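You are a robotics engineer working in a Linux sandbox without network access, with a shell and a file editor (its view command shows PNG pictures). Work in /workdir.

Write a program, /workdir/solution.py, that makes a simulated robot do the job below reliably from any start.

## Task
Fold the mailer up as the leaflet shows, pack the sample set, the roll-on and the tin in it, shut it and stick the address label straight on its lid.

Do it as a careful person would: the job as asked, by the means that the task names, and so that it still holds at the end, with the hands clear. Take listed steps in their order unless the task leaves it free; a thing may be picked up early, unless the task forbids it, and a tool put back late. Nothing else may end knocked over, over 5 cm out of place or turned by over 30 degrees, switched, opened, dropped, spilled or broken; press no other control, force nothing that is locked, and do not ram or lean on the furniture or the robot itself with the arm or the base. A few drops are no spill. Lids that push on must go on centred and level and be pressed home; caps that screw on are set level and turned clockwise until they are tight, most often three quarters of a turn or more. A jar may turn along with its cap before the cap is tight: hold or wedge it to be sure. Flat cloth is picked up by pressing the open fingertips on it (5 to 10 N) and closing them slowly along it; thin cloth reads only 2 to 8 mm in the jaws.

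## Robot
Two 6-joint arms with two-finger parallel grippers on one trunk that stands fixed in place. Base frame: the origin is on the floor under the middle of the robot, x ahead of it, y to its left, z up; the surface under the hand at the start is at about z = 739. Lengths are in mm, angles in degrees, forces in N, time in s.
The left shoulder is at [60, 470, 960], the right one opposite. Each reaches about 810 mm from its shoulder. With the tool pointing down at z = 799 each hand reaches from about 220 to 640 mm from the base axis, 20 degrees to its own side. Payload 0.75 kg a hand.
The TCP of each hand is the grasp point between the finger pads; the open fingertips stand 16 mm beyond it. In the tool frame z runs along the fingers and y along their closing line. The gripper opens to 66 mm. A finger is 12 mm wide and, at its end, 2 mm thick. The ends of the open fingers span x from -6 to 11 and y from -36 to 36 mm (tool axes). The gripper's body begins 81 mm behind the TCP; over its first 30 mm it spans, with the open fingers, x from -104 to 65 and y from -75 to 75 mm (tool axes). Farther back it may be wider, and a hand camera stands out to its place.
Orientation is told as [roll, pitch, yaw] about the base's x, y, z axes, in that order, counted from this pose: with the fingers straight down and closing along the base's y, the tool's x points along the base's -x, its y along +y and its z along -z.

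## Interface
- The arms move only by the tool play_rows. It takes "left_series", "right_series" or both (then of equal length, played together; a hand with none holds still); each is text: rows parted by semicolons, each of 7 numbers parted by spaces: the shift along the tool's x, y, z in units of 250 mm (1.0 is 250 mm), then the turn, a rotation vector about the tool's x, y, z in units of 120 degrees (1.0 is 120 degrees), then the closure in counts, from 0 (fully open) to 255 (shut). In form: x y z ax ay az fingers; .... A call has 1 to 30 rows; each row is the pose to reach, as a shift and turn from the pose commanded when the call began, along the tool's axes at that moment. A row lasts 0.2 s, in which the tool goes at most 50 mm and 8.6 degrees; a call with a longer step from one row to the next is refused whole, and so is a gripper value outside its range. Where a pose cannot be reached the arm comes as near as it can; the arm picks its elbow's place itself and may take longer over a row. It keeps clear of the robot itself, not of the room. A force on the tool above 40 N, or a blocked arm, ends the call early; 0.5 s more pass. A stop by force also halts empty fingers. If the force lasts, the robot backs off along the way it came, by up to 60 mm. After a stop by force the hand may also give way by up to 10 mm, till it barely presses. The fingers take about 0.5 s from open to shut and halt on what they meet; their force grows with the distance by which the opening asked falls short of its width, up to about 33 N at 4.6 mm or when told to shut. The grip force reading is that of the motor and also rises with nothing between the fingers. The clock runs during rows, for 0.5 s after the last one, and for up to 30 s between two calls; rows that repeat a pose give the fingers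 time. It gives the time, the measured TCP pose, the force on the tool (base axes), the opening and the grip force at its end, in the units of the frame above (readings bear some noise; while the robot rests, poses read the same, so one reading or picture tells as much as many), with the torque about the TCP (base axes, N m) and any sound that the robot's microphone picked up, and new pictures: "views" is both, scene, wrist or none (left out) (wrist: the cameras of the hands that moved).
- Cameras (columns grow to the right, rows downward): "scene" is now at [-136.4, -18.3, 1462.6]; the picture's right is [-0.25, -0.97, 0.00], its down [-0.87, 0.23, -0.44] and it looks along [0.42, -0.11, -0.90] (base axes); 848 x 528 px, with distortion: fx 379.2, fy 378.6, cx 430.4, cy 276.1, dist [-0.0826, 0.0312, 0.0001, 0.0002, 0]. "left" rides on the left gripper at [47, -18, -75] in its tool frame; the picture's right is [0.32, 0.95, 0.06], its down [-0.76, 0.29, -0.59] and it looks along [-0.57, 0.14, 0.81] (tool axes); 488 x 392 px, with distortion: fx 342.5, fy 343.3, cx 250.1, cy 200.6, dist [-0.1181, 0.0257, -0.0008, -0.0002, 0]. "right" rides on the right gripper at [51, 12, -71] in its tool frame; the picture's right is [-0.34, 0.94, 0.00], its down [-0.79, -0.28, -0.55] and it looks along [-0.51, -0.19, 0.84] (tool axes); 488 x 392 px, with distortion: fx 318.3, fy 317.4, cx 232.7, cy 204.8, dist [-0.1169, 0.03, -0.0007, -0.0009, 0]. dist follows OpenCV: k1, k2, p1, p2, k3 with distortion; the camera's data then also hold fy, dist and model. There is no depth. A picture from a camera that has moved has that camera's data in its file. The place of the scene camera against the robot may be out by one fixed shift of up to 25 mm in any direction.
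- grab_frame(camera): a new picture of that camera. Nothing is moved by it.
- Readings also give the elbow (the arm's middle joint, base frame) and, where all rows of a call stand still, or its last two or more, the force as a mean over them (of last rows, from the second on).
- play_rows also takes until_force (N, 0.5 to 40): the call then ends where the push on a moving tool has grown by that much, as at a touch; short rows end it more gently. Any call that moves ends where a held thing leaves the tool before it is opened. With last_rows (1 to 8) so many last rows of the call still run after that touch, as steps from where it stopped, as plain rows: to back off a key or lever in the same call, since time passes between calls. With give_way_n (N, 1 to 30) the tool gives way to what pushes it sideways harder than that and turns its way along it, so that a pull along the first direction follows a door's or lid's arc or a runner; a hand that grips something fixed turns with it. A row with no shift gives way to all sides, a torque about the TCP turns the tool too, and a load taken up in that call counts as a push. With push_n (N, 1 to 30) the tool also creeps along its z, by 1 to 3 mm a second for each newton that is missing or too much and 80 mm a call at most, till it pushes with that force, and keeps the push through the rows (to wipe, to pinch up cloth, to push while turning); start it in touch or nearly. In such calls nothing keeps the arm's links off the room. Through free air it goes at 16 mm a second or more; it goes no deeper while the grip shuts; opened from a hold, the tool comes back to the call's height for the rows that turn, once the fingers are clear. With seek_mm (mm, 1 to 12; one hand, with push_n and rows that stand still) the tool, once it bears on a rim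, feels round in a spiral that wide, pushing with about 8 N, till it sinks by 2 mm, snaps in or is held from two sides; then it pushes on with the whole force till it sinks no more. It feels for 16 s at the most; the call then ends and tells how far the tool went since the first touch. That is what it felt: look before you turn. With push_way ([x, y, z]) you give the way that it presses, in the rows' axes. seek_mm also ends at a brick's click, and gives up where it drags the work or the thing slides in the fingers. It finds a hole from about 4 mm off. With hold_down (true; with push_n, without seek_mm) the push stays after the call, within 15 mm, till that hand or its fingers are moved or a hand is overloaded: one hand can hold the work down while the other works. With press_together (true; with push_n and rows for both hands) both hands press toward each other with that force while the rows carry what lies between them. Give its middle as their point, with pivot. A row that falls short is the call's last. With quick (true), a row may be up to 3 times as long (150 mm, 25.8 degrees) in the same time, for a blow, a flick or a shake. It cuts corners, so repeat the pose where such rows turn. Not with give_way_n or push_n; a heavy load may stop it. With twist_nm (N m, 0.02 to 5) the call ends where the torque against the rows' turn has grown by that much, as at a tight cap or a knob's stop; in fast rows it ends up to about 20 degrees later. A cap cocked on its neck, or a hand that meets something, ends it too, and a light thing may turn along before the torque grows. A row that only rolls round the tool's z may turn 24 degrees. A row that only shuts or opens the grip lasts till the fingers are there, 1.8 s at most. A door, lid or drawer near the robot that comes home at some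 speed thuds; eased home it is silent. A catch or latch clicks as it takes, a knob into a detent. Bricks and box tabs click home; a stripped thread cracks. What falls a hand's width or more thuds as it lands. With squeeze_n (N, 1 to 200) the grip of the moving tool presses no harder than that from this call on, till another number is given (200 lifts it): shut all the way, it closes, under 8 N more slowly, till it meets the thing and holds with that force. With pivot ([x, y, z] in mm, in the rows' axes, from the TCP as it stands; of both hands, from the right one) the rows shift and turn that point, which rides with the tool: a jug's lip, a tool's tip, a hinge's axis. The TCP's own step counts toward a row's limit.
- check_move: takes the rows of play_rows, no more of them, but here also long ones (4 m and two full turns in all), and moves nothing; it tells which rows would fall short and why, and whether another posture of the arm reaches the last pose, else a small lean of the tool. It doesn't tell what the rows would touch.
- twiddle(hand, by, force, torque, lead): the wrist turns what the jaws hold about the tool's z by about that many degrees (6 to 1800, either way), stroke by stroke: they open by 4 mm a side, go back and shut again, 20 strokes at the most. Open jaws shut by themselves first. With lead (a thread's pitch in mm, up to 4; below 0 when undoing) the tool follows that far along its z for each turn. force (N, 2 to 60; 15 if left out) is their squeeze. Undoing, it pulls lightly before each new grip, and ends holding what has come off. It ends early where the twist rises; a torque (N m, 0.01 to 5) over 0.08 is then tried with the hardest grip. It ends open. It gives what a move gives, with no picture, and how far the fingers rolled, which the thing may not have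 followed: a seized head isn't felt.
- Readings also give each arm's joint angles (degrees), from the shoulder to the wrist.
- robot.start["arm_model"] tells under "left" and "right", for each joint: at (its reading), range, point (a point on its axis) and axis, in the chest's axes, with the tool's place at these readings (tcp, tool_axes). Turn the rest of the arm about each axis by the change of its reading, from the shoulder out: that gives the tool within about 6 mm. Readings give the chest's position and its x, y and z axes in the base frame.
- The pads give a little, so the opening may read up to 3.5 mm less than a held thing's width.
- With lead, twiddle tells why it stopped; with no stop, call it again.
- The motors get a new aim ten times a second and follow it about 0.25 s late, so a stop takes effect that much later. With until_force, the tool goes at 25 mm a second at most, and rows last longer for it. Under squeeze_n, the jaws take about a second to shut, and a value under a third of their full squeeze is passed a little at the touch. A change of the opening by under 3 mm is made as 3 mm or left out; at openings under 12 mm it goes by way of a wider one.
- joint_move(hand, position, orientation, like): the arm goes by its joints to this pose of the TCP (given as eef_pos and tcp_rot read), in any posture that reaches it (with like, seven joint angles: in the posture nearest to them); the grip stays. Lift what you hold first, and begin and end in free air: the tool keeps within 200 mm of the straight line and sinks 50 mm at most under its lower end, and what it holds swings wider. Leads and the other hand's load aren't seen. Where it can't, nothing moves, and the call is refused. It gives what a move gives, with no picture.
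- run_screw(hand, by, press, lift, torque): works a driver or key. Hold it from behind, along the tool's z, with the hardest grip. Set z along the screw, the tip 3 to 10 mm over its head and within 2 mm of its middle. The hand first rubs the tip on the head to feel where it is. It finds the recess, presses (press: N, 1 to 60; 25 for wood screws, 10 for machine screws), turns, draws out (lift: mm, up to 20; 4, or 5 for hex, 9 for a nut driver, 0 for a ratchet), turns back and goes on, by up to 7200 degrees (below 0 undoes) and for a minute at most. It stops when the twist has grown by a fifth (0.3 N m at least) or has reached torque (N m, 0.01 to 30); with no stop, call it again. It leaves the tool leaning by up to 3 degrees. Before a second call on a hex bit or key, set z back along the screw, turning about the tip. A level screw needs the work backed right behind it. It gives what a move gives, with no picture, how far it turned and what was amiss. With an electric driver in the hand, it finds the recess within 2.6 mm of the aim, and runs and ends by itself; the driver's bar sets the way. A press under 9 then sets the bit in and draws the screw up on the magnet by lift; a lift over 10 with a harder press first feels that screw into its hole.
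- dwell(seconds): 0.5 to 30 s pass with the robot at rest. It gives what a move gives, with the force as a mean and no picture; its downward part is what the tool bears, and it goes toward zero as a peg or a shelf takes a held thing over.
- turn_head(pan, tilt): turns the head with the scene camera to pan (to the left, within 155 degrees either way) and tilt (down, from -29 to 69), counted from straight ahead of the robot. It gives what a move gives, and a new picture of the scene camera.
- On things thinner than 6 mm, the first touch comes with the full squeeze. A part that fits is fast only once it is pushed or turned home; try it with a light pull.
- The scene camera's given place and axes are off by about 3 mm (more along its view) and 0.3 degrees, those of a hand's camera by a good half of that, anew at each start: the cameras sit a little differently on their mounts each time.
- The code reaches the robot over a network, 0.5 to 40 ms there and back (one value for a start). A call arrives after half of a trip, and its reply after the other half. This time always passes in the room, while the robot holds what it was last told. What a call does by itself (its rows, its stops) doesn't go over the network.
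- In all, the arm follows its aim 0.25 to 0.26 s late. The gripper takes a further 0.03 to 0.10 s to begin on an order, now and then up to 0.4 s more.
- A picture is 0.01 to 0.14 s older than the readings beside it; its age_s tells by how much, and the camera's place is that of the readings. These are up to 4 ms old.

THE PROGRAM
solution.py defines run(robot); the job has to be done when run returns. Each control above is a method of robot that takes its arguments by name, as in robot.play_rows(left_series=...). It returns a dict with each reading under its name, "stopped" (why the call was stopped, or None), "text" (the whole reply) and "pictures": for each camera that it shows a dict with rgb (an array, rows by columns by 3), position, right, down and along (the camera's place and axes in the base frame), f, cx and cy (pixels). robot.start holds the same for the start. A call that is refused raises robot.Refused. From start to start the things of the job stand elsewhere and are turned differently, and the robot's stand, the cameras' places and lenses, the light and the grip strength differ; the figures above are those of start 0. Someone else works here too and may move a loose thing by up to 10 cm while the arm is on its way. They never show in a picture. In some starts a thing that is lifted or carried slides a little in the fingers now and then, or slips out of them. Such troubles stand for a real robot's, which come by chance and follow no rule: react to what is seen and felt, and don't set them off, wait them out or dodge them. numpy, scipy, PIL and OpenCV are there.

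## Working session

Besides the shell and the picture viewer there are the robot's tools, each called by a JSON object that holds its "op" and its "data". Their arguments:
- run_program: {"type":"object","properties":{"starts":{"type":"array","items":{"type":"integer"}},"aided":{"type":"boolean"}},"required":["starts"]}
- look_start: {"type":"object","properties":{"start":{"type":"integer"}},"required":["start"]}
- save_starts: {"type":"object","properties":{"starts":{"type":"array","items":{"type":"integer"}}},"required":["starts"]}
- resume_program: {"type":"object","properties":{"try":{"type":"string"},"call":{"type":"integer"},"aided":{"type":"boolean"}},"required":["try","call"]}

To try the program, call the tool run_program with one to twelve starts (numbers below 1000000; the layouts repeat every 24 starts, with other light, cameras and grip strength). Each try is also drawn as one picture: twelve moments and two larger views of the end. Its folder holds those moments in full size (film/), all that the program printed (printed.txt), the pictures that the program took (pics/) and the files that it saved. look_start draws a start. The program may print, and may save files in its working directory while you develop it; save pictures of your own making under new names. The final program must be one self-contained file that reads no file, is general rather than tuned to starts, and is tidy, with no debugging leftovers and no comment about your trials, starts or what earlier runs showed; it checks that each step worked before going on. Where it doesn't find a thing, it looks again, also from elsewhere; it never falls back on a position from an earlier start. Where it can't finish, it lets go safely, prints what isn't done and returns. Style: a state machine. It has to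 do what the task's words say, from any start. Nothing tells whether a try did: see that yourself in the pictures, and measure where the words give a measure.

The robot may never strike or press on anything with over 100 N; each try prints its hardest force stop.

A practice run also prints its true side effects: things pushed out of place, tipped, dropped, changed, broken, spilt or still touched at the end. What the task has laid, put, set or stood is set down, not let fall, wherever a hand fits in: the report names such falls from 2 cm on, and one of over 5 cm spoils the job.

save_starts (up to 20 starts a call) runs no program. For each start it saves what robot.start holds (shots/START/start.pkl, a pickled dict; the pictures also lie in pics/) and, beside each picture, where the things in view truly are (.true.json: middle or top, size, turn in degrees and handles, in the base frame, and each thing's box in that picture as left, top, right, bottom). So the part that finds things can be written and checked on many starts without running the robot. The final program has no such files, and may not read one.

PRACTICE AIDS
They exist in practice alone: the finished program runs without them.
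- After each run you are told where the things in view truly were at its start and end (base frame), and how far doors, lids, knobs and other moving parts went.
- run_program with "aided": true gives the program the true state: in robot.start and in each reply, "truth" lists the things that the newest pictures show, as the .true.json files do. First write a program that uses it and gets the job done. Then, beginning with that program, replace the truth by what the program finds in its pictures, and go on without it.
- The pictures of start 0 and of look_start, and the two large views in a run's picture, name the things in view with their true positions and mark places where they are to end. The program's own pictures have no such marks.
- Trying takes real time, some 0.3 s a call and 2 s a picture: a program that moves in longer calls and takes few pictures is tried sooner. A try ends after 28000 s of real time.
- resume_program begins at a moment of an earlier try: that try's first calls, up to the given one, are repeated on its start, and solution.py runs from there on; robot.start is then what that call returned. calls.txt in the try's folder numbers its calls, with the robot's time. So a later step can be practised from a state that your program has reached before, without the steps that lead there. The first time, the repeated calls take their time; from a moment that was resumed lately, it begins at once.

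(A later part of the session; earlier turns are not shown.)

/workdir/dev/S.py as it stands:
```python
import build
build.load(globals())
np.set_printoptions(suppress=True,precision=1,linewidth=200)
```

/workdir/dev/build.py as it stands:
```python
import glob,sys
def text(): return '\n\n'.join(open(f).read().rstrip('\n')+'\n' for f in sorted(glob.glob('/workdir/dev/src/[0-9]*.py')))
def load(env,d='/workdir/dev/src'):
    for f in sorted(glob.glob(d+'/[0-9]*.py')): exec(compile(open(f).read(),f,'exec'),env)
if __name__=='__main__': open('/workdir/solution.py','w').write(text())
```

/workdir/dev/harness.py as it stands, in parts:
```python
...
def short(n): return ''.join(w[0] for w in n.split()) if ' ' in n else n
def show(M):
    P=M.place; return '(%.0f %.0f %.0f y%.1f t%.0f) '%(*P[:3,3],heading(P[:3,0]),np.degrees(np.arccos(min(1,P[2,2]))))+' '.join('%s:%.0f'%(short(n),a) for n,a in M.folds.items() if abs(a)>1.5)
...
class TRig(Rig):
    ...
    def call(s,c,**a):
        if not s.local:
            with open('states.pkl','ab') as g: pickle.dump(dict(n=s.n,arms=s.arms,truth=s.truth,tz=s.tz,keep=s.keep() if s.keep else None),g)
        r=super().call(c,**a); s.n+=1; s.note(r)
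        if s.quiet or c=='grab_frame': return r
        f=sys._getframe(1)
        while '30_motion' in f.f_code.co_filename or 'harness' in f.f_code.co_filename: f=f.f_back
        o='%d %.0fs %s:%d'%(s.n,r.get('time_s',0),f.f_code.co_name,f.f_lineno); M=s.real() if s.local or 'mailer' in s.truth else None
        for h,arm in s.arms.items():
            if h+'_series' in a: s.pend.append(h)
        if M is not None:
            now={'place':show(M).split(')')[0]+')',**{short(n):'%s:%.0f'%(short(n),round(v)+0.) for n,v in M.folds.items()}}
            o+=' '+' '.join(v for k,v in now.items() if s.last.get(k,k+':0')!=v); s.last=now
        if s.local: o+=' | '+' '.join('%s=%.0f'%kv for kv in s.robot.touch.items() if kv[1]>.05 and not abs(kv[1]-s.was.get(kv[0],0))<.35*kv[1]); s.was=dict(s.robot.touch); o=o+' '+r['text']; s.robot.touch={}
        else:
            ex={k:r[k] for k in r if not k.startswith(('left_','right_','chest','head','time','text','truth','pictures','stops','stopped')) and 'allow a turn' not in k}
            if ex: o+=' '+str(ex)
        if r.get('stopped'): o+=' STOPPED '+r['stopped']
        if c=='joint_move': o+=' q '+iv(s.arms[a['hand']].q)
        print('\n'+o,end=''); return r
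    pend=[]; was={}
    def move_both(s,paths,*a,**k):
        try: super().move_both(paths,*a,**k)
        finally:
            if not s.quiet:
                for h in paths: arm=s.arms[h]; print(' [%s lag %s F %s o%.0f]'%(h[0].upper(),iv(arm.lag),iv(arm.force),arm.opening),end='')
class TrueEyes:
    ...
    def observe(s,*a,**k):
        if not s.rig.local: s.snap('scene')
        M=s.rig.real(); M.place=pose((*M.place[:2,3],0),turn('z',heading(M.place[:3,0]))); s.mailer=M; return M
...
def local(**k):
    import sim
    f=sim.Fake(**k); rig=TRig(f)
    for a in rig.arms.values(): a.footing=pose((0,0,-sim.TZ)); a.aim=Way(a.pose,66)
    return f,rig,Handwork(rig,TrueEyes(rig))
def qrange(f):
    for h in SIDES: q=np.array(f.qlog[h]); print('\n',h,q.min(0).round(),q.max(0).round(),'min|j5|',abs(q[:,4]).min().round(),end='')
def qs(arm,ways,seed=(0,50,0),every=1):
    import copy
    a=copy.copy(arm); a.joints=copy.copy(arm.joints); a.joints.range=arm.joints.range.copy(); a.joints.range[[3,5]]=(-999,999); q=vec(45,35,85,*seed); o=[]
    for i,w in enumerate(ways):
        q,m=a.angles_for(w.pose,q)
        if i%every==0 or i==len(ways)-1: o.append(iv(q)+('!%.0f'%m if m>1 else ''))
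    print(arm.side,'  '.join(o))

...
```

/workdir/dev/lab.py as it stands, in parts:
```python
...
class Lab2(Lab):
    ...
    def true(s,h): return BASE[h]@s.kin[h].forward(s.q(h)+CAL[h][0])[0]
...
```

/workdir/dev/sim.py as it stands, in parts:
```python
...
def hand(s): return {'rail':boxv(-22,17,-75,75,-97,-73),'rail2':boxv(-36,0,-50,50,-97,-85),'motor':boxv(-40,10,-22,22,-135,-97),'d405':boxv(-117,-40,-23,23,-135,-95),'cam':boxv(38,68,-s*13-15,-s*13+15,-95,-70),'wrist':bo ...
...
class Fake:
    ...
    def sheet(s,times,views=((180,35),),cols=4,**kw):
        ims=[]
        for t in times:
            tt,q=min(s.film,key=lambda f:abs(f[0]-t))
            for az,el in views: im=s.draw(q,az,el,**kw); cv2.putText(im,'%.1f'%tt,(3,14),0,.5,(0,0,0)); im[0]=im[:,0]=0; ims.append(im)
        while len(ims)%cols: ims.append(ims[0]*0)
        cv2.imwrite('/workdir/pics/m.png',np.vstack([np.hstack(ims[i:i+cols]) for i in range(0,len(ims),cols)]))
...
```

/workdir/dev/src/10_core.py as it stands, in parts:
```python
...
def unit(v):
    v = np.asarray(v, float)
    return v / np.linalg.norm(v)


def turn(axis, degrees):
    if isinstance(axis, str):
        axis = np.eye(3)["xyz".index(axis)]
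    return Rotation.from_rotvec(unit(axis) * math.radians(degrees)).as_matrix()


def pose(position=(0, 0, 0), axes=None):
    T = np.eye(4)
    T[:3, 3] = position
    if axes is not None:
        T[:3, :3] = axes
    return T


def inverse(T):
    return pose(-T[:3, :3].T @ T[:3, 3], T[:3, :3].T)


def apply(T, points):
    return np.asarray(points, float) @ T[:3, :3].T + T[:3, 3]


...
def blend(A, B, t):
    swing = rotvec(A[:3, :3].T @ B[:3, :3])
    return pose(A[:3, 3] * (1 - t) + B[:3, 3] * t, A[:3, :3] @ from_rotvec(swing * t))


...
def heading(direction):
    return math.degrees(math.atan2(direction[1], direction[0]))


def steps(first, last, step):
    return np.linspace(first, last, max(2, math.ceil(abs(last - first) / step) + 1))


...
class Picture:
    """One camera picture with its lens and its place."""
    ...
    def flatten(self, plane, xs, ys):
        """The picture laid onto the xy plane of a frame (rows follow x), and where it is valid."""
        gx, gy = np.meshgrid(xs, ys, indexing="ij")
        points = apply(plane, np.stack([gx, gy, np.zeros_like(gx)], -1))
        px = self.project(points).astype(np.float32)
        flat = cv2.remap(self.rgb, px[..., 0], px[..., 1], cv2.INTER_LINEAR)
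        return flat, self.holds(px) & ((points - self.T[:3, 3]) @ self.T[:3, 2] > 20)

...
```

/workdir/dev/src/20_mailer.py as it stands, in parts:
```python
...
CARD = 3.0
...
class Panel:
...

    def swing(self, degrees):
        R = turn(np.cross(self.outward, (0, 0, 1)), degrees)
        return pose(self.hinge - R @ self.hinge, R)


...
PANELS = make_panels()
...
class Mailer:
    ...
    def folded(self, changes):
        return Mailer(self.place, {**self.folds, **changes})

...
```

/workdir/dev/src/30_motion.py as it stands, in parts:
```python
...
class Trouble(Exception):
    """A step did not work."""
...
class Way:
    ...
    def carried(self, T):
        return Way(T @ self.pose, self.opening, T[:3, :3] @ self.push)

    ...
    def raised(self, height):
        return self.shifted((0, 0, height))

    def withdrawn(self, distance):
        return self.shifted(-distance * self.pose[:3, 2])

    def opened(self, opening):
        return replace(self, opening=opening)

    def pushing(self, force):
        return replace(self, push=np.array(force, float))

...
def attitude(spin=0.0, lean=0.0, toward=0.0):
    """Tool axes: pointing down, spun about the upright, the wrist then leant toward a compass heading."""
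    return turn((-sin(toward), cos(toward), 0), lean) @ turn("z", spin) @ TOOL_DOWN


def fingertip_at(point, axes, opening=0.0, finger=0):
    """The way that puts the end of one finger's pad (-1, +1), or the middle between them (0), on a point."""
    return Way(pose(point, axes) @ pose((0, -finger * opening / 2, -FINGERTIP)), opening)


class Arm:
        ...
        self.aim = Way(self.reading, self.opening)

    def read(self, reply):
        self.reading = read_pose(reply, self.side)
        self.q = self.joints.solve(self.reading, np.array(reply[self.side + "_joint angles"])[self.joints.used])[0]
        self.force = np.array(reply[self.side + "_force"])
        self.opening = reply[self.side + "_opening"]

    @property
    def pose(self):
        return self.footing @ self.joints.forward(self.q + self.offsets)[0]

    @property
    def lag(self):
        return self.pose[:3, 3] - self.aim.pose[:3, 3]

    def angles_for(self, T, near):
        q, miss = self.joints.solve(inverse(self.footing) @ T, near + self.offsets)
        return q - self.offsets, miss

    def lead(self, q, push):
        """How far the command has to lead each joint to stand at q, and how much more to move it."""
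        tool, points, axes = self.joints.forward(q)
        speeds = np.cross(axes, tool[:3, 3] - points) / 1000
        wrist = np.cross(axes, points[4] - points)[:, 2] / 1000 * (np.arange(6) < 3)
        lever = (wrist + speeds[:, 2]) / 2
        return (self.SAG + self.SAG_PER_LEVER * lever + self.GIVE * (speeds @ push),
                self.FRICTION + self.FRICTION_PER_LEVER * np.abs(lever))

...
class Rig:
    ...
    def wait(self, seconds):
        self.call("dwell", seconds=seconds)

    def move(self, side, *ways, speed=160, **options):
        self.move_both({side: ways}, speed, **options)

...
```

```bash
cd /workdir; python3 -c "
import cv2
im=cv2.imread('pics/d_001_scene.png'); print(im.shape)
"; cat dev/mont.py; for d in runs/*; do echo $d $(ls $d | head -30 | tr '\n' ' '); done | cut -c1-300
```

```text
(528, 848, 3)
import sys, cv2, numpy as np, os
# usage: mont.py cols width files...
cols=int(sys.argv[1]); w=int(sys.argv[2]); ims=[]
for f in sys.argv[3:]:
    crop=None
    if '@' in f: f,c=f.split('@'); crop=[int(x) for x in c.split(',')]
    a=cv2.imread(f)
    if crop is None and os.environ.get('CROP') and a.shape[1]>700: crop=[int(x) for x in os.environ['CROP'].split(',')]
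    if crop: a=a[crop[1]:crop[3],crop[0]:crop[2]]
    a=cv2.resize(a,(w,int(a.shape[0]*w/a.shape[1])),interpolation=cv2.INTER_AREA if w<a.shape[1] else cv2.INTER_CUBIC)
    cv2.putText(a,os.path.basename(f)[:-4],(3,14),0,0.5,(0,255,255),1); ims.append(a)
h=max(a.shape[0] for a in ims)
ims=[np.pad(a,((0,h-a.shape[0]),(0,0),(0,0))) for a in ims]
while len(ims)%cols: ims.append(ims[0]*0)
cv2.imwrite('/workdir/pics/m.png',np.vstack([np.hstack(ims[i:i+cols]) for i in range(0,len(ims),cols)]))
runs/002_start0 calls.txt film film.png pics printed.txt solution.py
runs/003_start0 001.cmd.out calls.txt film film.png k_001_scene.pkl k_001_scene.png k_002_left.pkl k_002_left.png k_003_left.pkl k_003_left.png k_004_left.pkl k_004_left.png k_005_left.pkl k_005_left.png k_006_left.pkl k_006_left.png k_007_left.pkl k_007_left.png k_008_scene.pkl k_008_scene.png k_00
runs/004_start0 calls.txt exp.py film film.png k_001_scene.pkl k_001_scene.png k_002_scene.pkl k_002_scene.png k_003_scene.pkl k_003_scene.png k_004_left.pkl k_004_left.png k_005_left.pkl k_005_left.png k_006_scene.pkl k_006_scene.png k_007_scene.pkl k_007_scene.png k_008_scene.pkl k_008_scene.png k
runs/005_start0 calls.txt exp.py film film.png k_001_left.pkl k_001_left.png k_002_left.pkl k_002_left.png k_003_scene.pkl k_003_scene.png k_004_left.pkl k_004_left.png k_005_scene.pkl k_005_scene.png k_006_scene.pkl k_006_scene.png k_007_scene.pkl k_007_scene.png k_008_scene.pkl k_008_scene.png k_0
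runs/006_start0 calls.txt exp.py film film.png free.pkl k_001_left.pkl k_001_left.png k_002_left.pkl k_002_left.png k_003_left.pkl k_003_left.png k_004_left.pkl k_004_left.png k_005_left.pkl k_005_left.png k_006_left.pkl k_006_left.png k_007_left.pkl k_007_left.png k_008_scene.pkl k_008_scene.png k_
runs/007_start0 calls.txt exp.py film film.png k_029_left.pkl k_029_left.png k_030_left.pkl k_030_left.png k_031_left.pkl k_031_left.png k_032_left.pkl k_032_left.png k_033_left.pkl k_033_left.png k_034_left.pkl k_034_left.png k_035_left.pkl k_035_left.png k_036_scene.pkl k_036_scene.png k_037_scene
runs/008_start0 calls.txt exp.py film film.png k_001_scene.pkl k_001_scene.png k_002_left.pkl k_002_left.png k_003_left.pkl k_003_left.png k_004_left.pkl k_004_left.png k_005_left.pkl k_005_left.png k_006_left.pkl k_006_left.png k_007_left.pkl k_007_left.png k_008_left.pkl k_008_left.png k_009_scene
runs/009_start0 calls.txt exp.py film film.png k_001_left.pkl k_001_left.png k_002_left.pkl k_002_left.png k_003_left.pkl k_003_left.png k_004_left.pkl k_004_left.png k_005_left.pkl k_005_left.png k_006_left.pkl k_006_left.png k_007_left.pkl k_007_left.png k_008_left.pkl k_008_left.png k_009_left.pk
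runs/010_start0 calls.txt exp.py film film.png k_001_scene.pkl k_001_scene.png k_002_scene.pkl k_002_scene.png k_003_scene.pkl k_003_scene.png k_004_scene.pkl k_004_scene.png k_005_scene.pkl k_005_scene.png k_006_scene.pkl k_006_scene.png k_007_scene.pkl k_007_scene.png k_008_scene.pkl k_008_scene.p
runs/011_start0 calls.txt exp.py film film.png k_001_scene.pkl k_001_scene.png k_002_scene.pkl k_002_scene.png k_003_scene.pkl k_003_scene.png k_004_scene.pkl k_004_scene.png motion.pkl out.txt pics printed.txt solution.py
runs/012_start0 built.py calls.txt exp.py film film.png out.txt pics printed.txt solution.py
runs/013_start0 built.py calls.txt exp.py film film.png k_002_scene.pkl k_002_scene.png k_010_scene.pkl k_010_scene.png k_021_left.pkl k_021_left.png k_030_scene.pkl k_030_scene.png k_032_scene.pkl k_032_scene.png k_034_scene.pkl k_034_scene.png k_036_scene.pkl k_036_scene.png k_038_scene.pkl k_038_
runs/014_start0 built.py calls.txt exp.py film film.png k_002_scene.pkl k_002_scene.png k_010_scene.pkl k_010_scene.png k_017_left.pkl k_017_left.png k_024_left.pkl k_024_left.png k_026_scene.pkl k_026_scene.png k_035_scene.pkl k_035_scene.png k_037_scene.pkl k_037_scene.png k_039_scene.pkl k_039_sc
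```

```bash
cd /workdir; python3 dev/mont.py 2 800 runs/014_start0/k_010_scene.png runs/014_start0/k_010_scene.png@290,20,560,230 runs/014_start0/k_049_scene.png runs/014_start0/k_024_left.png
```

```text
(no output)
```

View /workdir/pics/m.png

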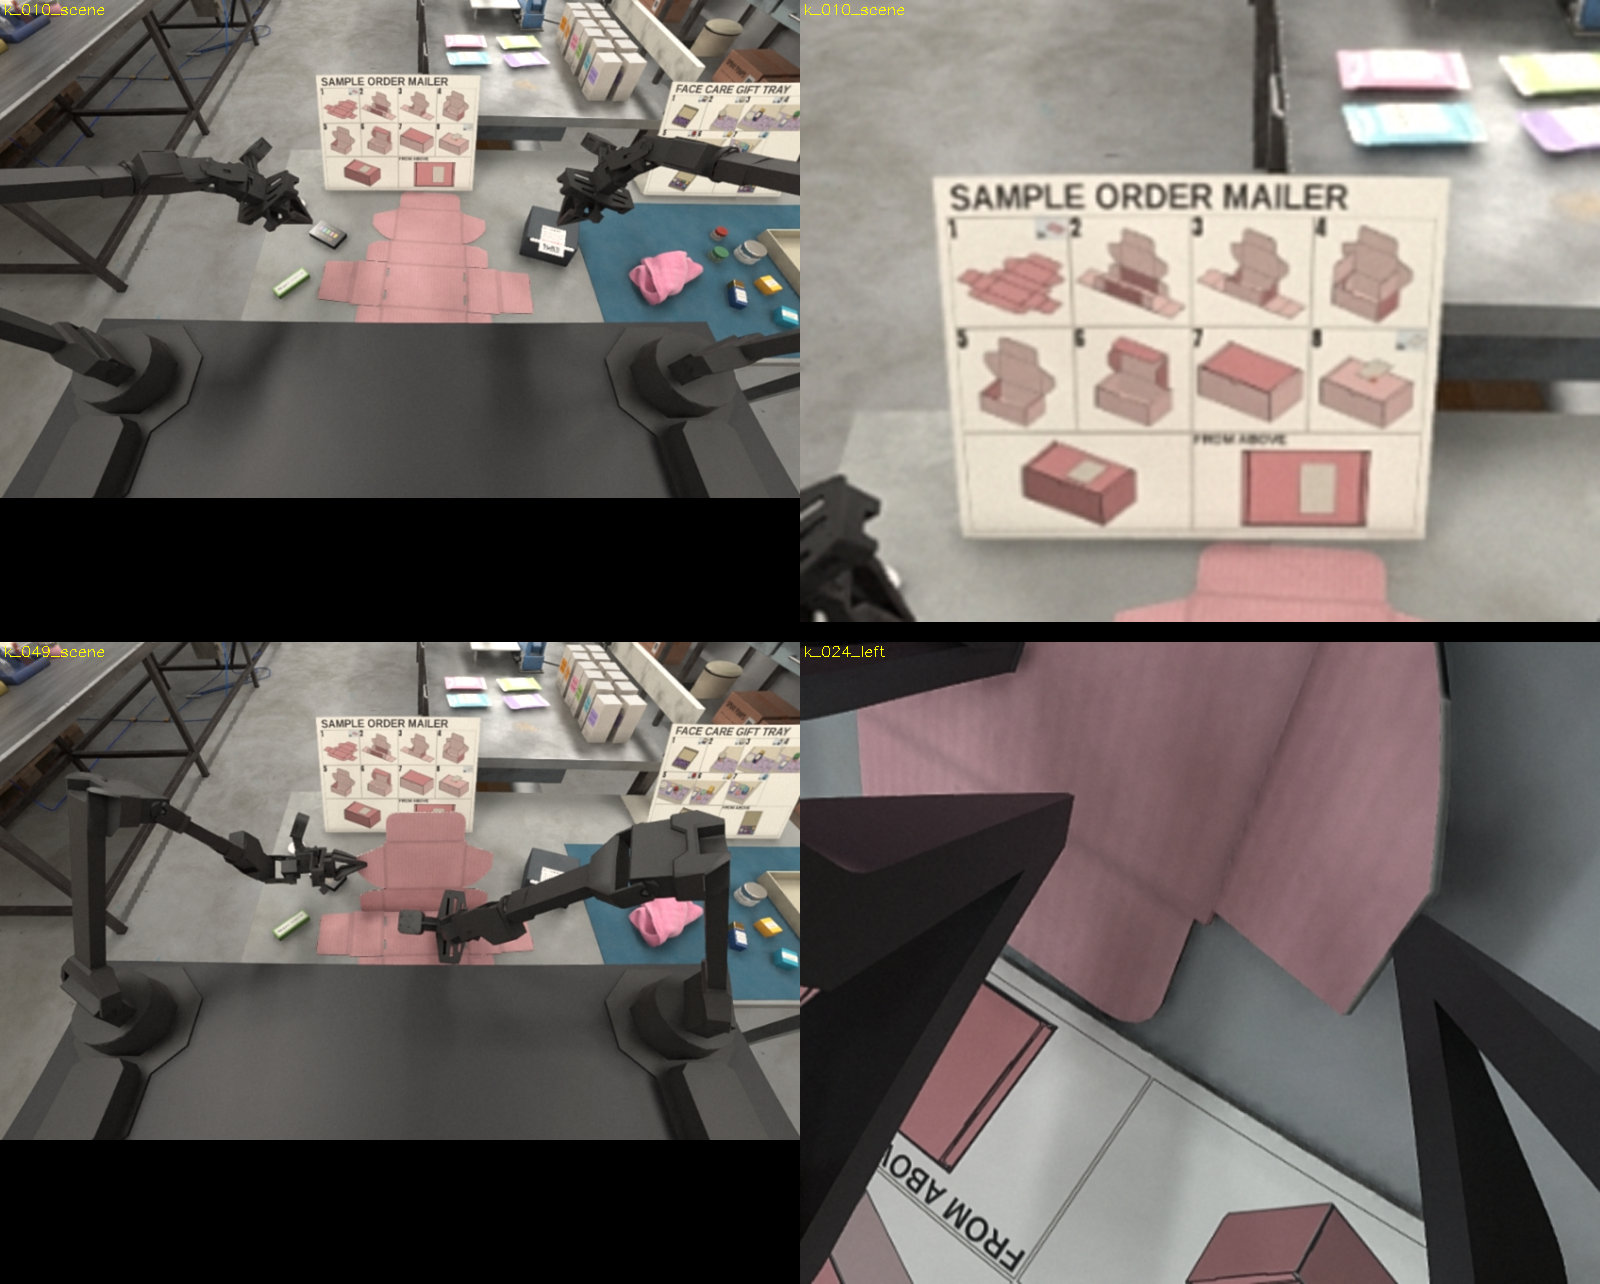

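```bash
cd /workdir/dev; cat > top.py <<'E'
from S import *
import pickle,json
ims=[]
for k in range(12):
    st=pickle.load(open(f'/workdir/shots/{k}/start.pkl','rb')); tr={t['name']:t for t in json.load(open(f'/workdir/shots/{k}/pics/000_scene.true.json'))['things']}
    P=Picture(st['pictures']['scene']); P.T[:3,3]+=(7,-8,-14); tz=tr['mailer']['centre'][2]-1.5
    xs=np.arange(760,120,-2.5); ys=np.arange(480,-620,-2.5)
    im,ok=P.flatten(pose((0,0,tz)),xs,ys); im=np.ascontiguousarray(im[...,::-1])
    px=lambda p:np.array([[(480-q[1])/2.5,(760-q[0])/2.5] for q in p]).astype(np.int32)
    for n in ('sample set','roll-on','tin','address label'):
        if n in tr:
            t=tr[n]; a,b=np.array(t['size'][:2])/2; cv2.polylines(im,[px(apply(pose(t['centre'],turn('z',t['yaw'])),[(a,b,0),(-a,b,0),(-a,-b,0),(a,-b,0)]))],True,(0,255,255))
    for x in range(200,800,100): cv2.line(im,*map(tuple,px([(x,480),(x,470)]).tolist()),(255,255,255))
    for x in range(200,800,100):
        for y in range(-600,500,100): cv2.circle(im,tuple(px([(x,y)])[0].tolist()),2 if y==0 else 1,(255,0,0),-1)
    cv2.putText(im,str(k),(3,14),0,.5,(0,255,255)); ims.append(im)
    print(k,tz,[(n[:4],tr[n]['centre'][:2],tr[n]['yaw']) for n in ('mailer','sample set','roll-on','tin','address label') if n in tr])
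cv2.imwrite('/workdir/pics/m.png',np.vstack([np.hstack(ims[i:i+4]) for i in (0,4,8)]))
E
python3 top.py | sed 's/\.0//g'
```

```text
0 739.5 [('mail', [309, -64], -104), ('samp', [464, 198], 57), ('roll', [317, 266], -45), ('tin', [563, 298], 45), ('addr', [395, -345], -109)]
1 734.5 [('mail', [313, -30], -92), ('samp', [516, 222], 88), ('roll', [388, 293], -89), ('tin', [230, 226], -37), ('addr', [429, -353], -64)]
2 731.5 [('mail', [315, -145], -105), ('samp', [534, 1], -124), ('roll', [581, 124], -154), ('tin', [327, 152], 53), ('addr', [487, -443], -127)]
3 737.5 [('mail', [299, -94], -110), ('samp', [258, 148], -150), ('roll', [559, 128], 41), ('tin', [407, 166], 37), ('addr', [394, -421], -113)]
4 731.5 [('mail', [293, -57], -77), ('samp', [572, 235], 12), ('roll', [450, 205], -68), ('tin', [287, 223], -86), ('addr', [467, -390], -63)]
5 745.5 [('mail', [307, 11], -60), ('samp', [546, 281], 144), ('roll', [366, 305], 157), ('tin', [291, 273], -108), ('addr', [414, -347], -95)]
6 737.5 [('mail', [319, -123], -93), ('samp', [458, 139], 5), ('roll', [575, 141], -42), ('tin', [327, 273], 152), ('addr', [470, -358], -128)]
7 733.5 [('mail', [302, -187], -69), ('samp', [472, 148], 94), ('roll', [600, 120], 126), ('tin', [365, 51], -89), ('addr', [470, -496], -65)]
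8 746.5 [('mail', [284, -26], -94), ('samp', [412, 245], 113), ('roll', [555, 265], -30), ('tin', [284, 275], 27), ('addr', [416, -389], -81)]
9 730.5 [('mail', [262, -52], -126), ('samp', [572, 109], 55), ('roll', [447, 184], -39), ('tin', [259, 183], 109), ('addr', [542, -378], -79)]
10 731.5 [('mail', [261, -97], -75), ('samp', [447, 176], -167), ('roll', [577, 78], 128), ('tin', [378, 246], -71), ('addr', [574, -323], -93)]
11 739.5 [('mail', [297, -207], -68), ('samp', [500, 32], -92), ('roll', [367, 103], -45), ('tin', [517, 150], 43), ('addr', [570, -426], -94)]
```

View /workdir/pics/m.png

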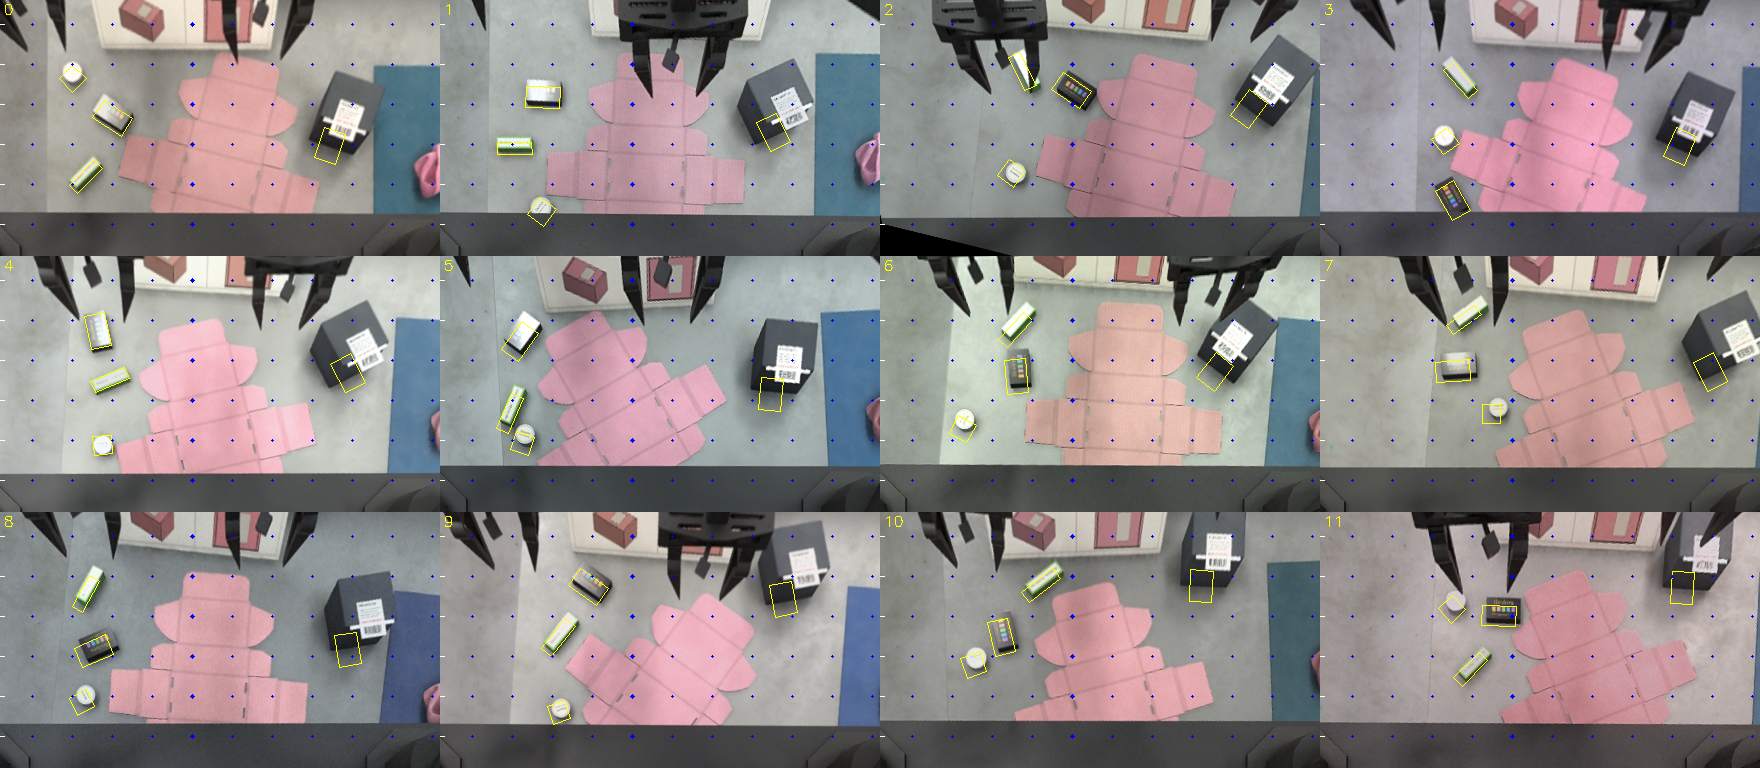

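```bash
cd /workdir/dev
cat > src/60_hands.py <<'E'
# ---------------------------------------------------------------- handwork on the mailer

CREASE_STIFFNESS = 0.024


def spring_force(name, fold, rest, radius):
    """About how hard a panel pushes back, at this distance from its crease."""
    return CREASE_STIFFNESS * PANELS[name].width * np.clip(fold - rest, 0, 8 + 0.4 * fold) / radius


def on_face(mailer, name, point, axes, gap=0.0):
    """The shut fingertips against the outer face of a panel, at a point of the blank. The axes are in the mailer's frame."""
    frame, axes = mailer.frame(name), mailer.place[:3, :3] @ axes
    bulge = np.abs(frame[:3, 2] @ axes) @ (6, 2, 0)
    return fingertip_at(apply(frame, (*point, -bulge - gap)), axes)


def astride(way, frame, gap):
    """Keeps the leading fingertip of this way where it is, and opens the jaws till the other is behind a panel."""
    axes, tip = way.pose[:3, :3], apply(way.pose, (0, 0, FINGERTIP))
    slope = axes[:, 1] @ frame[:3, 2]
    opening = np.clip((apply(inverse(frame), tip)[2] + gap) / abs(slope), 0, FULL_OPENING)
    return fingertip_at(tip, axes, opening, np.sign(slope)).pushing(way.push)


def pinching(mailer, name, point, spin, opening=0.0, skew=0.0):
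    """The fingers on both faces of a panel, pointing at its crease, with their ends on a point of the blank."""
    axes = turn("z", skew) @ attitude(spin, 90, heading(PANELS[name].outward))
    return fingertip_at((*point, CARD / 2), axes, opening).carried(mailer.frame(name))


class Handwork:
    """The motions that fold the mailer. Ways are drawn up in the mailer's frame."""

    def __init__(self, rig, eyes):
        self.rig = rig
        self.arms = rig.arms
        self.eyes = eyes

    @property
    def mailer(self):
        return self.eyes.mailer

    def tip(self, point, axes, opening=0.0, finger=0):
        return fingertip_at(point, axes, opening, finger).carried(self.mailer.place)

    def station(self, side, way):
        """The same attitude at the hand's waiting place, where it has room to turn."""
        return Way(pose((360, self.mailer.place[1, 3] + SIDES[side] * 260, 230), way.pose[:3, :3]), way.opening)

    def prepare(self, side, *ways):
        self.rig.swing(side, [self.station(side, ways[0]), *ways])

    def leave(self, side, *ways):
        last = ways[-1] if ways else self.arms[side].aim
        self.rig.move(side, *ways, self.station(side, last))

    def hold_down(self, side, point, axes, force=18, opening=0.0):
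        way = self.tip((*point, CARD), axes, opening)
        self.prepare(side, way.raised(100), way)
        self.touch_down({side: way}, force)

    def touch_down(self, ways, force):
        """Sets the fingertips down and presses from where they have come to rest."""
        self.rig.move_both({side: [way.raised(110), way.raised(12), way.raised(4), way.raised(1.5), way.raised(1.5).pushing((0, 0, -5))]
                            for side, way in ways.items()})
        self.rig.move_both({side: [Way(self.arms[side].pose, way.opening).pushing((0, 0, -force))] for side, way in ways.items()})

    def let_up(self, side):
        way = self.arms[side].aim
        self.leave(side, way.raised(5), way.raised(110))

    def flap_finger(self, name, along, spin, rake=0.0):
        """Gives the ways of the outer open finger at a flap's free edge: by fold, distance beyond the edge and lean."""
        panel = PANELS[name]
        finger = int(np.sign(attitude(spin)[:, 1] @ panel.outward))

        def way(fold, beyond, lean, opening=FULL_OPENING):
            point = apply(panel.swing(fold), (*panel.point(along, panel.length + beyond), 0))
            return self.tip(point, attitude(spin, lean, heading(panel.outward)) @ turn("y", -rake), opening, finger)

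        return way

    def crank(self, side, finger):
        """Lifts a flat flap off the table by friction on its edge."""
        arm = self.arms[side]

        def inward(fold):
            return unit(finger(fold, 0, 15).pose[:3, 3] - finger(fold, 1, 15).pose[:3, 3])

        outside = finger(0, 7, 15)
        self.rig.move(side, outside.raised(110), outside.raised(10), outside.raised(3), outside.raised(1).pushing((0, 0, -5)))
        table = 1 + arm.lag[2]
        self.rig.move(side, outside.raised(table), finger(0, -3, 15).raised(table).pushing(4 * inward(0)), speed=12)
        edge = -3 - arm.lag @ inward(0)
        arc = [finger(fold, edge, 15 + fold / 8).raised(table).pushing(6 * inward(fold)) for fold in steps(2, 42, 4)]
        self.rig.move(side, *arc, speed=60)

    def push_over(self, name, finger, far, stiffness=1.0):
        """The ways by which the finger that has cranked a flap up goes on to fold it over."""
        ways = []
        for fold in steps(48, far, 6):
            beyond, lean, opening = (np.interp(fold, (42, 80, 160), values) for values in ((0, -15, -15), (20, 22, 35), (66, 34, 34)))
            force = stiffness * spring_force(name, fold, 0, PANELS[name].length + beyond)
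            ways.append(finger(fold, beyond, lean, opening).pushing(force * self.mailer.folded({name: fold}).frame(name)[:3, 2]))
        return ways

    def slide_blank(self, goal):
        """Slides the blank over the table with a fingertip of each hand."""
        start = self.mailer.place
        holds = {side: self.tip((10, s * 110, CARD), attitude(0, 25, s * 100)) for side, s in SIDES.items()}
        for side, way in holds.items():
            self.prepare(side, way)
        self.touch_down(holds, 6)
        stages = [blend(start, goal, t) @ inverse(start) for t in np.linspace(0, 1, 7)]
        paths = {}
        for side, arm in self.arms.items():
            ways = [arm.aim.carried(T) for T in stages]
            paths[side] = [b.pushing(b.push + 2.5 * unit(b.pose[:3, 3] - a.pose[:3, 3])) for a, b in zip(ways, ways[1:])]
        self.rig.move_both(paths, speed=50)
        self.rig.move_both({side: [way.carried(stages[-1]).raised(height) for height in (5, 100)] for side, way in holds.items()})
        self.rig.move_both({side: [self.station(side, arm.aim)] for side, arm in self.arms.items()})

    def lift_back_wall(self):
        wing = "left lid wing"

        def grip(back):
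            mailer = self.mailer.folded({"back wall": back, "lid": 2, wing: np.interp(back, (0, 60), (48, 15))})
            force = spring_force("back wall", back, 0, 71) * mailer.frame("back wall")[:3, 2]
            return pinching(mailer, wing, (198, 124), 0).pushing(force)

        self.hold_down("right", (198, 0), attitude(0, 30, -120))
        finger = self.flap_finger(wing, 198, 0, 6)
        lift = [grip(back) for back in steps(0, 96, 6)]
        self.prepare("left", finger(0, 7, 15), *lift)
        self.crank("left", finger)
        self.rig.move("left", finger(42, 8, 25), finger(25, 12, 30), finger(8, 12, 38), speed=60)
        if self.eyes.observe().folds[wing] < 8:
            raise Trouble("the wing did not come up")
        self.rig.move("left", finger(6, 6, 40), finger(7, -7, 40), finger(17, -14, 40), finger(32, -20, 40), finger(46, -25, 40),
                      lift[0].opened(8), lift[0], speed=50)
        self.let_up("right")
        self.hold_down("right", (-20, 70), attitude(90, 35, -90), 20, FULL_OPENING)
        self.rig.move("left", *lift, speed=80)
        self.rig.wait(5)
        self.rig.move("left", *[way.pushing((0, 0, 0)) for way in lift[:8:-1]], lift[9].withdrawn(0).opened(40), speed=80)
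        self.leave("left", self.arms["left"].aim.withdrawn(50))
        self.let_up("right")

    def overfold_back_wall(self, far=160):
        name = "back wall"
        rest = self.mailer.folds[name]

        def behind(fold, gap=0.0, aside=0.0):
            radius, lean, toward, spin = (np.interp(fold, (40, 75, 110, 160), values) for values in
                                          ((95, 60, 58, 58), (72, 62, 55, 45), (58, 62, 75, 75), (-150, -130, -105, -105)))
            mailer = self.mailer.folded({name: fold, "lid": 0})
            way = on_face(mailer, name, (58.8 + radius, 72 + aside), attitude(spin, lean, toward), gap)
            return way.pushing(mailer.frame(name)[:3, 2] * spring_force(name, fold, rest, radius) * (gap == 0))

        start = max(rest - 3, 40)
        approach = [behind(start, 10, 110), behind(start, 10)]
        over = [behind(fold) for fold in steps(start, far, 6)]
        self.hold_down("right", (-15, -160), attitude(90, 45, -90), 20, FULL_OPENING)
        self.prepare("left", *approach, *over)
        self.rig.move("left", *approach)
        self.rig.move("left", *over, speed=80)
        self.rig.wait(7)
        self.leave("left", *[behind(fold, 1) for fold in steps(far, 80, 10)], behind(80, 10, 110))
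        self.let_up("right")

    def fold_front_wall(self, far=160):
        name = "front wall"
        self.hold_down("left", (20, 140), attitude(-90, 40, 90), 20, FULL_OPENING)
        finger = self.flap_finger(name, 30, 90, -8)
        over = self.push_over(name, finger, far)
        self.prepare("right", finger(0, 7, 15), *over)
        self.crank("right", finger)
        self.rig.move("right", *over, speed=80)
        self.rig.wait(7)
        back = [finger(fold, -15, 25, 34) for fold in steps(far, 85, 10)]
        self.leave("right", *back, back[-1].raised(60))
        self.let_up("left")

    def roll_ways(self, name, along, radius, far, axes):
        """One finger folds a flap over while the other comes to back the panel that it hangs on."""
        panel, rest = PANELS[name], self.mailer.folds[name]

        def way(fold, gap=0.0):
            mailer = self.mailer.folded({name: fold})
            force = spring_force(name, fold, rest, radius) * mailer.frame(name)[:3, 2] * (gap == 0)
            backing = mailer.frame(panel.parent)
            force -= min(0, force @ backing[:3, 2]) * backing[:3, 2]
            leading = on_face(mailer, name, panel.point(along, radius), axes(fold), gap).pushing(force)
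            return astride(leading, backing, np.interp(fold, (30, 80, 110, 135), (0, 9, 9, 0)) + gap)

        return way, [way(fold) for fold in steps(rest, far, 7)]

    def fold_ear(self, side, end, far=138):
        s, e = SIDES[side], {"front": -1, "back": 1}[end]
        name = f"{side} {end} ear"
        rest = self.mailer.folds[name]

        def axes(fold):
            toward = s * (90 - e * np.interp(fold, (0, 60), (15, 0)))
            return attitude(toward + 180, 58, toward)

        way, over = self.roll_ways(name, e * 96, 40, far, axes)
        start = way(rest, 10)
        self.prepare(side, start.withdrawn(60), *over)
        self.rig.move(side, start.withdrawn(60), start)
        self.rig.move(side, *over, speed=80)
        self.rig.wait(7)
        self.leave(side, way(120, 4), way(100, 4), way(90, 10), way(90, 10).withdrawn(70))

    def fold_side(self, side):
        s = SIDES[side]
        outer, top, inner = (f"{side} {part}" for part in ("outer wall", "wall top", "inner wall"))
        finger = self.flap_finger(inner, -10, 180)
        over = self.push_over(inner, finger, 135, 0.5)

        def way(raised, rolled, lean, gap=0.0):
            mailer = self.mailer.folded({outer: raised, top: rolled / 2, inner: rolled / 2})
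            leading = on_face(mailer, inner, PANELS[inner].point(-15, 48), attitude(180, lean, s * 90) @ turn("y", 8), gap)
            force = self.mailer.place[:3, 1] * -s * np.interp(raised + rolled, (60, 160, 220), (0, 2, 0))
            return leading.pushing(force), mailer.frame(outer)

        up = [way(raised, 62, 45 - raised / 9)[0] for raised in steps(0, 90, 6)]
        down = [astride(*way(90, rolled, np.interp(rolled, (62, 110, 160), (35, 22, 0))), np.interp(rolled, (62, 90, 130), (10, 6, 0)))
                for rolled in steps(68, 180, 7)]
        start = way(0, 45, 45, 10)[0]
        self.prepare(side, finger(0, 7, 15), *over, start, *up, *down)
        self.crank(side, finger)
        self.rig.move(side, *over, speed=80)
        self.rig.wait(2)
        self.rig.move(side, finger(100, -15, 25, 34), finger(70, -5, 25, 34), finger(60, 25, 30, 34), way(0, 45, 45, 10)[0].withdrawn(40))
        self.rig.move(side, start, *up, speed=80)
        self.rig.move(side, *down, down[-1].opened(0), speed=60)
        self.leave(side, down[-1].opened(30), down[-1].opened(30).raised(80))
E
python3 - <<'E'
import re
p='/workdir/dev/src/20_mailer.py'; s=open(p).read()
s=s.replace('''    def swing(self, degrees):''','''    @property
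    def length(self):
        return np.ptp(self.outline @ self.outward[:2])

    @property
    def width(self):
        return np.ptp(self.outline @ self.outward[1::-1])

    def point(self, along, radius):
        """The point of the blank at this place along the crease and this far from it."""
        return np.where(self.outward[:2] == 0, along, (self.hinge + radius * self.outward)[:2])

    def swing(self, degrees):''')
open(p,'w').write(s)
p='/workdir/dev/harness.py'; s=open(p).read()
s=s.replace('''    def move_both(s,paths,*a,**k):
''','''    split=0; after=None
    def move_both(s,paths,*a,**k):
        n=max(map(len,paths.values()))
        if s.split and n>s.split+1:
            for i in range(0,n,s.split):
                s.move_both({h:p[i:i+s.split] or p[-1:] for h,p in paths.items()},*a,**k)
                if s.after: s.after(list(paths)[0])
            return
''')
open(p,'w').write(s)
E
cat > l1.py <<'E'
# usage: l1.py "kwargs" "code" [sheet args]
from harness import *
def F(**k):
    return {n:k[short(n)] for n in PANELS if short(n) in k}
W=dict(fw=95,bw=95); E=dict(W,fw=90.5,bw=90.5,lfe=82,lbe=82,rfe=82,rbe=82)
L=dict(E,lfe=90,lbe=90,low=90,lwt=90,liw=90); B=dict(L,rfe=90,rbe=90,row=90,rwt=90,riw=90)
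kw=dict(place=(400,20,0)); kw.update(eval('dict(%s)'%sys.argv[1])); split=kw.pop('split',0); quiet=kw.pop('quiet',0)
f,rig,H=local(**kw); rig.split=split; rig.quiet=quiet; O=H.eyes.observe
try: exec(sys.argv[2])
except Trouble as e: print('\nTROUBLE',e)
print('\nEND %.0fs'%f.d.time,show(f.mailer()),end=''); qrange(f); print()
if quiet: print(' '.join('%s=%.0f'%kv for kv in f.touch.items()))
if len(sys.argv)>3: T=lambda a,b,n=8:np.linspace(a,b,n); eval('f.sheet(%s)'%sys.argv[3])
E
python3 l1.py "place=(295,-70,0)" "H.lift_back_wall(); O(); H.slide_blank(pose((400,20,0))); O(); rig.split=7; H.overfold_back_wall()"
```

```text
1 2s prepare:52 (295 -70 -0 y-0.0 t0) |   q 12,-14,128,29,49,-4
2 6s touch_down:65 (296 -69 0 y0.1 t0) | R.f-:lid=8  [R lag 0,1,1 F 0,0,7 o-0]
3 6s touch_down:67  | R.f-:lid=18  [R lag 0,0,0 F 0,0,18 o-0]
TROUBLE the left arm has no posture for [323.  68. 138.]

END 6s (296 -69 0 y0.1 t0) 
 left [40.  5. 95.  0. 80. 40.] [40.  5. 95.  0. 80. 40.] min|j5| 80.0
 right [ 12. -15.  81.   0.  24.  -5.] [ 40.  48. 128.  30.  80.  40.] min|j5| 24.0
```

```bash
cd /workdir/dev; cat > q1.py <<'E'
from harness import *
wing="left lid wing"
for pl in ((295,-70,0),(310,0,0),(280,-130,0)):
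  f,rig,H=local(place=pl)
  for sk in (0,15,-15,-30):
    g=[pinching(H.mailer.folded({"back wall": b, "lid": 2, wing: np.interp(b, (0, 60), (48, 15))}),wing,(198,124),0,0,sk) for b in steps(0,108,6)]
    print(sk,end=' '); qs(rig.arms['left'],g,every=3)
E
python3 q1.py
```

```text
0 left 34,50,75,55,41,-6  34,41,95,94,32,-56  35,37,107,125,43,-101  35,38,114,132,59,-126  38,36,121,138,68,-149  43,36,128,147,77,-173  48,41,132,152,89,-196
15 left 38,45,89,76,20,-25  39,40,104,142,30,-99  39,40,113,154,54,-123  38,44,116,151,75,-138  40,46,119,149,87,-156  43,48,122,149,97,-177  46,52,123,146,105,-198
-15 left 31,61,54,48,65,3  31,46,80,65,48,-30  32,38,96,89,43,-69  33,34,107,106,48,-104  37,29,118,122,50,-134  44,26,129,142,54,-166  52,29,136,160,67,-194
-30 left 30,70,2,51,109,34!188  30,70,2,60,123,52!230  31,70,2,66,126,59!287  34,70,2,68,126,63!342  47,70,2,49,126,77!411  45,70,2,58,126,33!344  73,70,2,-13,126,36!351
0 left 26,47,83,58,44,-16  25,38,101,92,38,-61  25,35,113,116,49,-100  24,36,119,122,65,-126  26,34,126,127,74,-149  30,35,134,134,83,-174  34,40,139,139,94,-199
15 left 30,41,97,83,25,-38  29,37,111,132,37,-97  29,38,119,143,60,-121  27,43,121,140,80,-138  28,45,125,137,92,-157  31,47,128,136,102,-179  33,52,129,132,110,-202
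-15 left 24,57,63,48,66,-6  23,43,86,65,52,-37  23,35,102,86,49,-73  23,32,112,100,55,-105  26,26,124,112,56,-134  31,23,136,130,61,-165  38,27,144,146,74,-195
-30 left 23,70,30,46,93,6!44  23,52,67,51,71,-23  23,40,87,62,59,-51  24,31,102,74,54,-81  27,21,117,88,45,-109  34,14,132,118,39,-148  44,15,145,153,48,-191
0 left 40,55,66,51,40,4  41,44,88,93,27,-49  43,40,100,131,37,-100  43,40,107,140,53,-127  46,38,114,147,62,-150  52,39,120,155,71,-173  57,43,123,161,82,-195
15 left 44,49,80,62,17,-6  46,43,96,150,24,-101  47,43,106,163,48,-126  47,46,109,159,69,-139  49,48,112,157,81,-156  52,49,114,157,91,-176  55,53,115,155,99,-195
-15 left 37,67,42,47,65,12  38,50,73,63,44,-22  39,41,90,90,38,-64  41,37,101,111,42,-102  45,32,111,129,44,-134  53,29,121,151,48,-168  61,32,127,168,60,-195
-30 left 35,70,7,48,92,22!62  36,70,2,52,114,45!195  38,70,2,57,125,53!267  42,70,2,57,126,57!323  56,70,2,34,126,66!371  65,70,2,14,126,41!334  54,70,2,12,126,-72!327
```

```bash
cd /workdir/dev; sed -i 's/steps(0, 96, 6)/steps(0, 86, 6)/; s/self.rig.wait(5)/self.rig.wait(7)/' src/60_hands.py; python3 l1.py "place=(295,-70,0)" "H.lift_back_wall(); O(); H.slide_blank(pose((400,20,0))); O(); rig.split=7; H.overfold_back_wall()"
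```

```text
1 2s prepare:52 (295 -70 -0 y-0.0 t0) |   q 12,-14,128,29,49,-4
2 6s touch_down:65 (296 -69 0 y0.1 t0) | R.f-:lid=8  [R lag 0,1,1 F 0,0,7 o-0]
3 6s touch_down:67  | R.f-:lid=18  [R lag 0,0,0 F 0,0,18 o-0]
4 7s prepare:52  |   q 40,4,105,9,58,36
5 10s crank:92  | L.f+:table=21  [L lag -1,1,0 F -2,4,21 o66]
6 12s crank:94 tf:1 lbe:1 | R.f-:lid=37 L.f+:llw=11  [L lag -1,4,0 F -3,8,4 o66]
7 15s crank:97 (296 -70 -0 y0.3 t0) llw:37 rlw:1 | L.f+:table=8  [L lag -4,4,-5 F -3,6,3 o66]
8 16s lift_back_wall:137 (296 -69 0 y0.3 t0) llw:14 | L.f+:llw=6  [L lag 0,1,-1 F 0,0,0 o66]
9 19s lift_back_wall:140 llw:48 | L.f+:llw=40 L.f-:llw=39  [L lag 2,3,-2 F -4,5,4 o3]
10 23s leave:56 (294 -70 0 y0.0 t0) tf:0 lbe:0 rlw:0 |   [R lag 0,0,0 F 0,0,0 o-0]
11 25s prepare:52 (294 -70 0 y-0.0 t0) |   q 5,-6,122,38,66,-102
12 29s touch_down:65 (293 -69 -0 y-0.1 t0) | R.f+:floor=11 R.f-:floor=24  [R lag 0,1,2 F 0,0,9 o66]
13 30s touch_down:67 (293 -69 -0 y-0.2 t0) lwt:-1 lbe:1 | R.f+:floor=18 R.f-:floor=8  [R lag 0,0,0 F 2,4,25 o66]
14 34s lift_back_wall:144 fw:1 bw:80 lid:9 low:1 lbe:0 llw:16 | R.f-:floor=24  [L lag 3,3,0 F 2,0,-1 o3]
15 41s lift_back_wall:145 bw:86 lid:3 llw:15 |  
16 43s lift_back_wall:146 bw:44 lid:-1 llw:22 | R.f-:floor=18  [L lag 1,1,0 F 0,0,0 o40]
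17 45s leave:56 (293 -69 -0 y-0.3 t0) bw:40 llw:21 | L.f+:llw=0  [L lag 0,0,0 F 0,0,0 o40]
18 49s leave:56 (293 -69 0 y-0.2 t0) fw:0 low:0 lwt:0 |   [R lag 0,0,0 F 0,0,0 o66]
19 52s prepare:52  |   q 34,2,110,23,53,23
20 54s prepare:52  |   q 11,-8,121,27,61,-1
21 57s touch_down:65 (293 -69 -0 y-0.2 t0) | L.f+:low=12 R.f-:row=13  [L lag -1,1,0 F 0,0,10 o-0] [R lag -1,-1,0 F 0,0,9 o-0]
22 58s touch_down:67  | R.f-:row=10  [L lag 0,0,0 F 0,0,10 o-0] [R lag 0,0,0 F 0,0,10 o-0]
23 60s slide_blank:120 (365 -10 -0 y1.9 t0) | L.f+:low=28 R.f-:row=33  STOPPED force [L lag 0,0,0 F -9,3,26 o-0] [R lag 0,0,0 F -13,-18,27 o-0]
TROUBLE the move was stopped: force

END 60s (365 -10 -0 y1.9 t0) bw:40 llw:21
 left [  20.    0.   57.    0.   18. -169.] [ 56.  55. 139. 145.  80.  43.] min|j5| 18.0
 right [   5.  -16.   81.    0.   16. -103.] [ 58.  48. 132.  72.  80.  40.] min|j5| 16.0
```

```bash
cd /workdir/dev; python3 l1.py "folds=F(bw=43,llw=20),split=7" "H.overfold_back_wall()"; python3 l1.py "folds=F(bw=95,llw=20),split=7" "H.fold_front_wall()"
```

```text
1 3s prepare:52 (400 20 0 y-0.0 t0) bw:38 lid:-1 llw:20 |   q 17,-1,121,-127,-58,77
2 6s touch_down:65 (400 21 -0 y0.0 t0) rwt:1 | R.f+:row=8 R.f-:row=9  [R lag 0,1,3 F 1,-1,15 o66]
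3 7s touch_down:67 (400 21 0 y0.2 t0) rwt:2 | R.f+:row=15 R.f-:row=23  [R lag 0,0,0 F 1,0,32 o66]
TROUBLE the left arm has no posture for [409. 103.  38.]

END 7s (400 21 0 y0.2 t0) bw:38 llw:20 rwt:2
 left [40.  5. 95.  0. 80. 40.] [40.  5. 95.  0. 80. 40.] min|j5| 80.0
 right [  16.   -2.   95. -127.  -58.   40.] [ 40.  39. 121.   0.  80.  78.] min|j5| 37.0

1 3s prepare:52 (400 20 -0 y0.0 t0) bw:96 llw:20 |   q 12,-3,121,45,62,-101
2 6s touch_down:65 (364 10 2 y2.3 t1) bw:63 lid:17 low:1 lfe:1 llw:19 row:-1 rwt:-1 | L.f+:lbe=24 L.f-:low=13 L.d405:llw=9  [L lag 5,1,3 F 1,0,10 o66]
3 7s touch_down:67 (365 9 2 y2.7 t1) bw:62 lid:18 lwt:1 | L.d405:llw=4  [L lag 0,0,-1 F 1,-1,20 o66]
TROUBLE the right arm has no posture for [398.  52.  45.]

END 7s (365 9 2 y2.7 t1) bw:62 lid:18 llw:19
 left [  12.   -4.   95.    0.   36. -126.] [ 40.  40. 121.  72.  80.  40.] min|j5| 36.0
 right [40.  5. 95.  0. 80. 40.] [40.  5. 95.  0. 80. 40.] min|j5| 80.0
```

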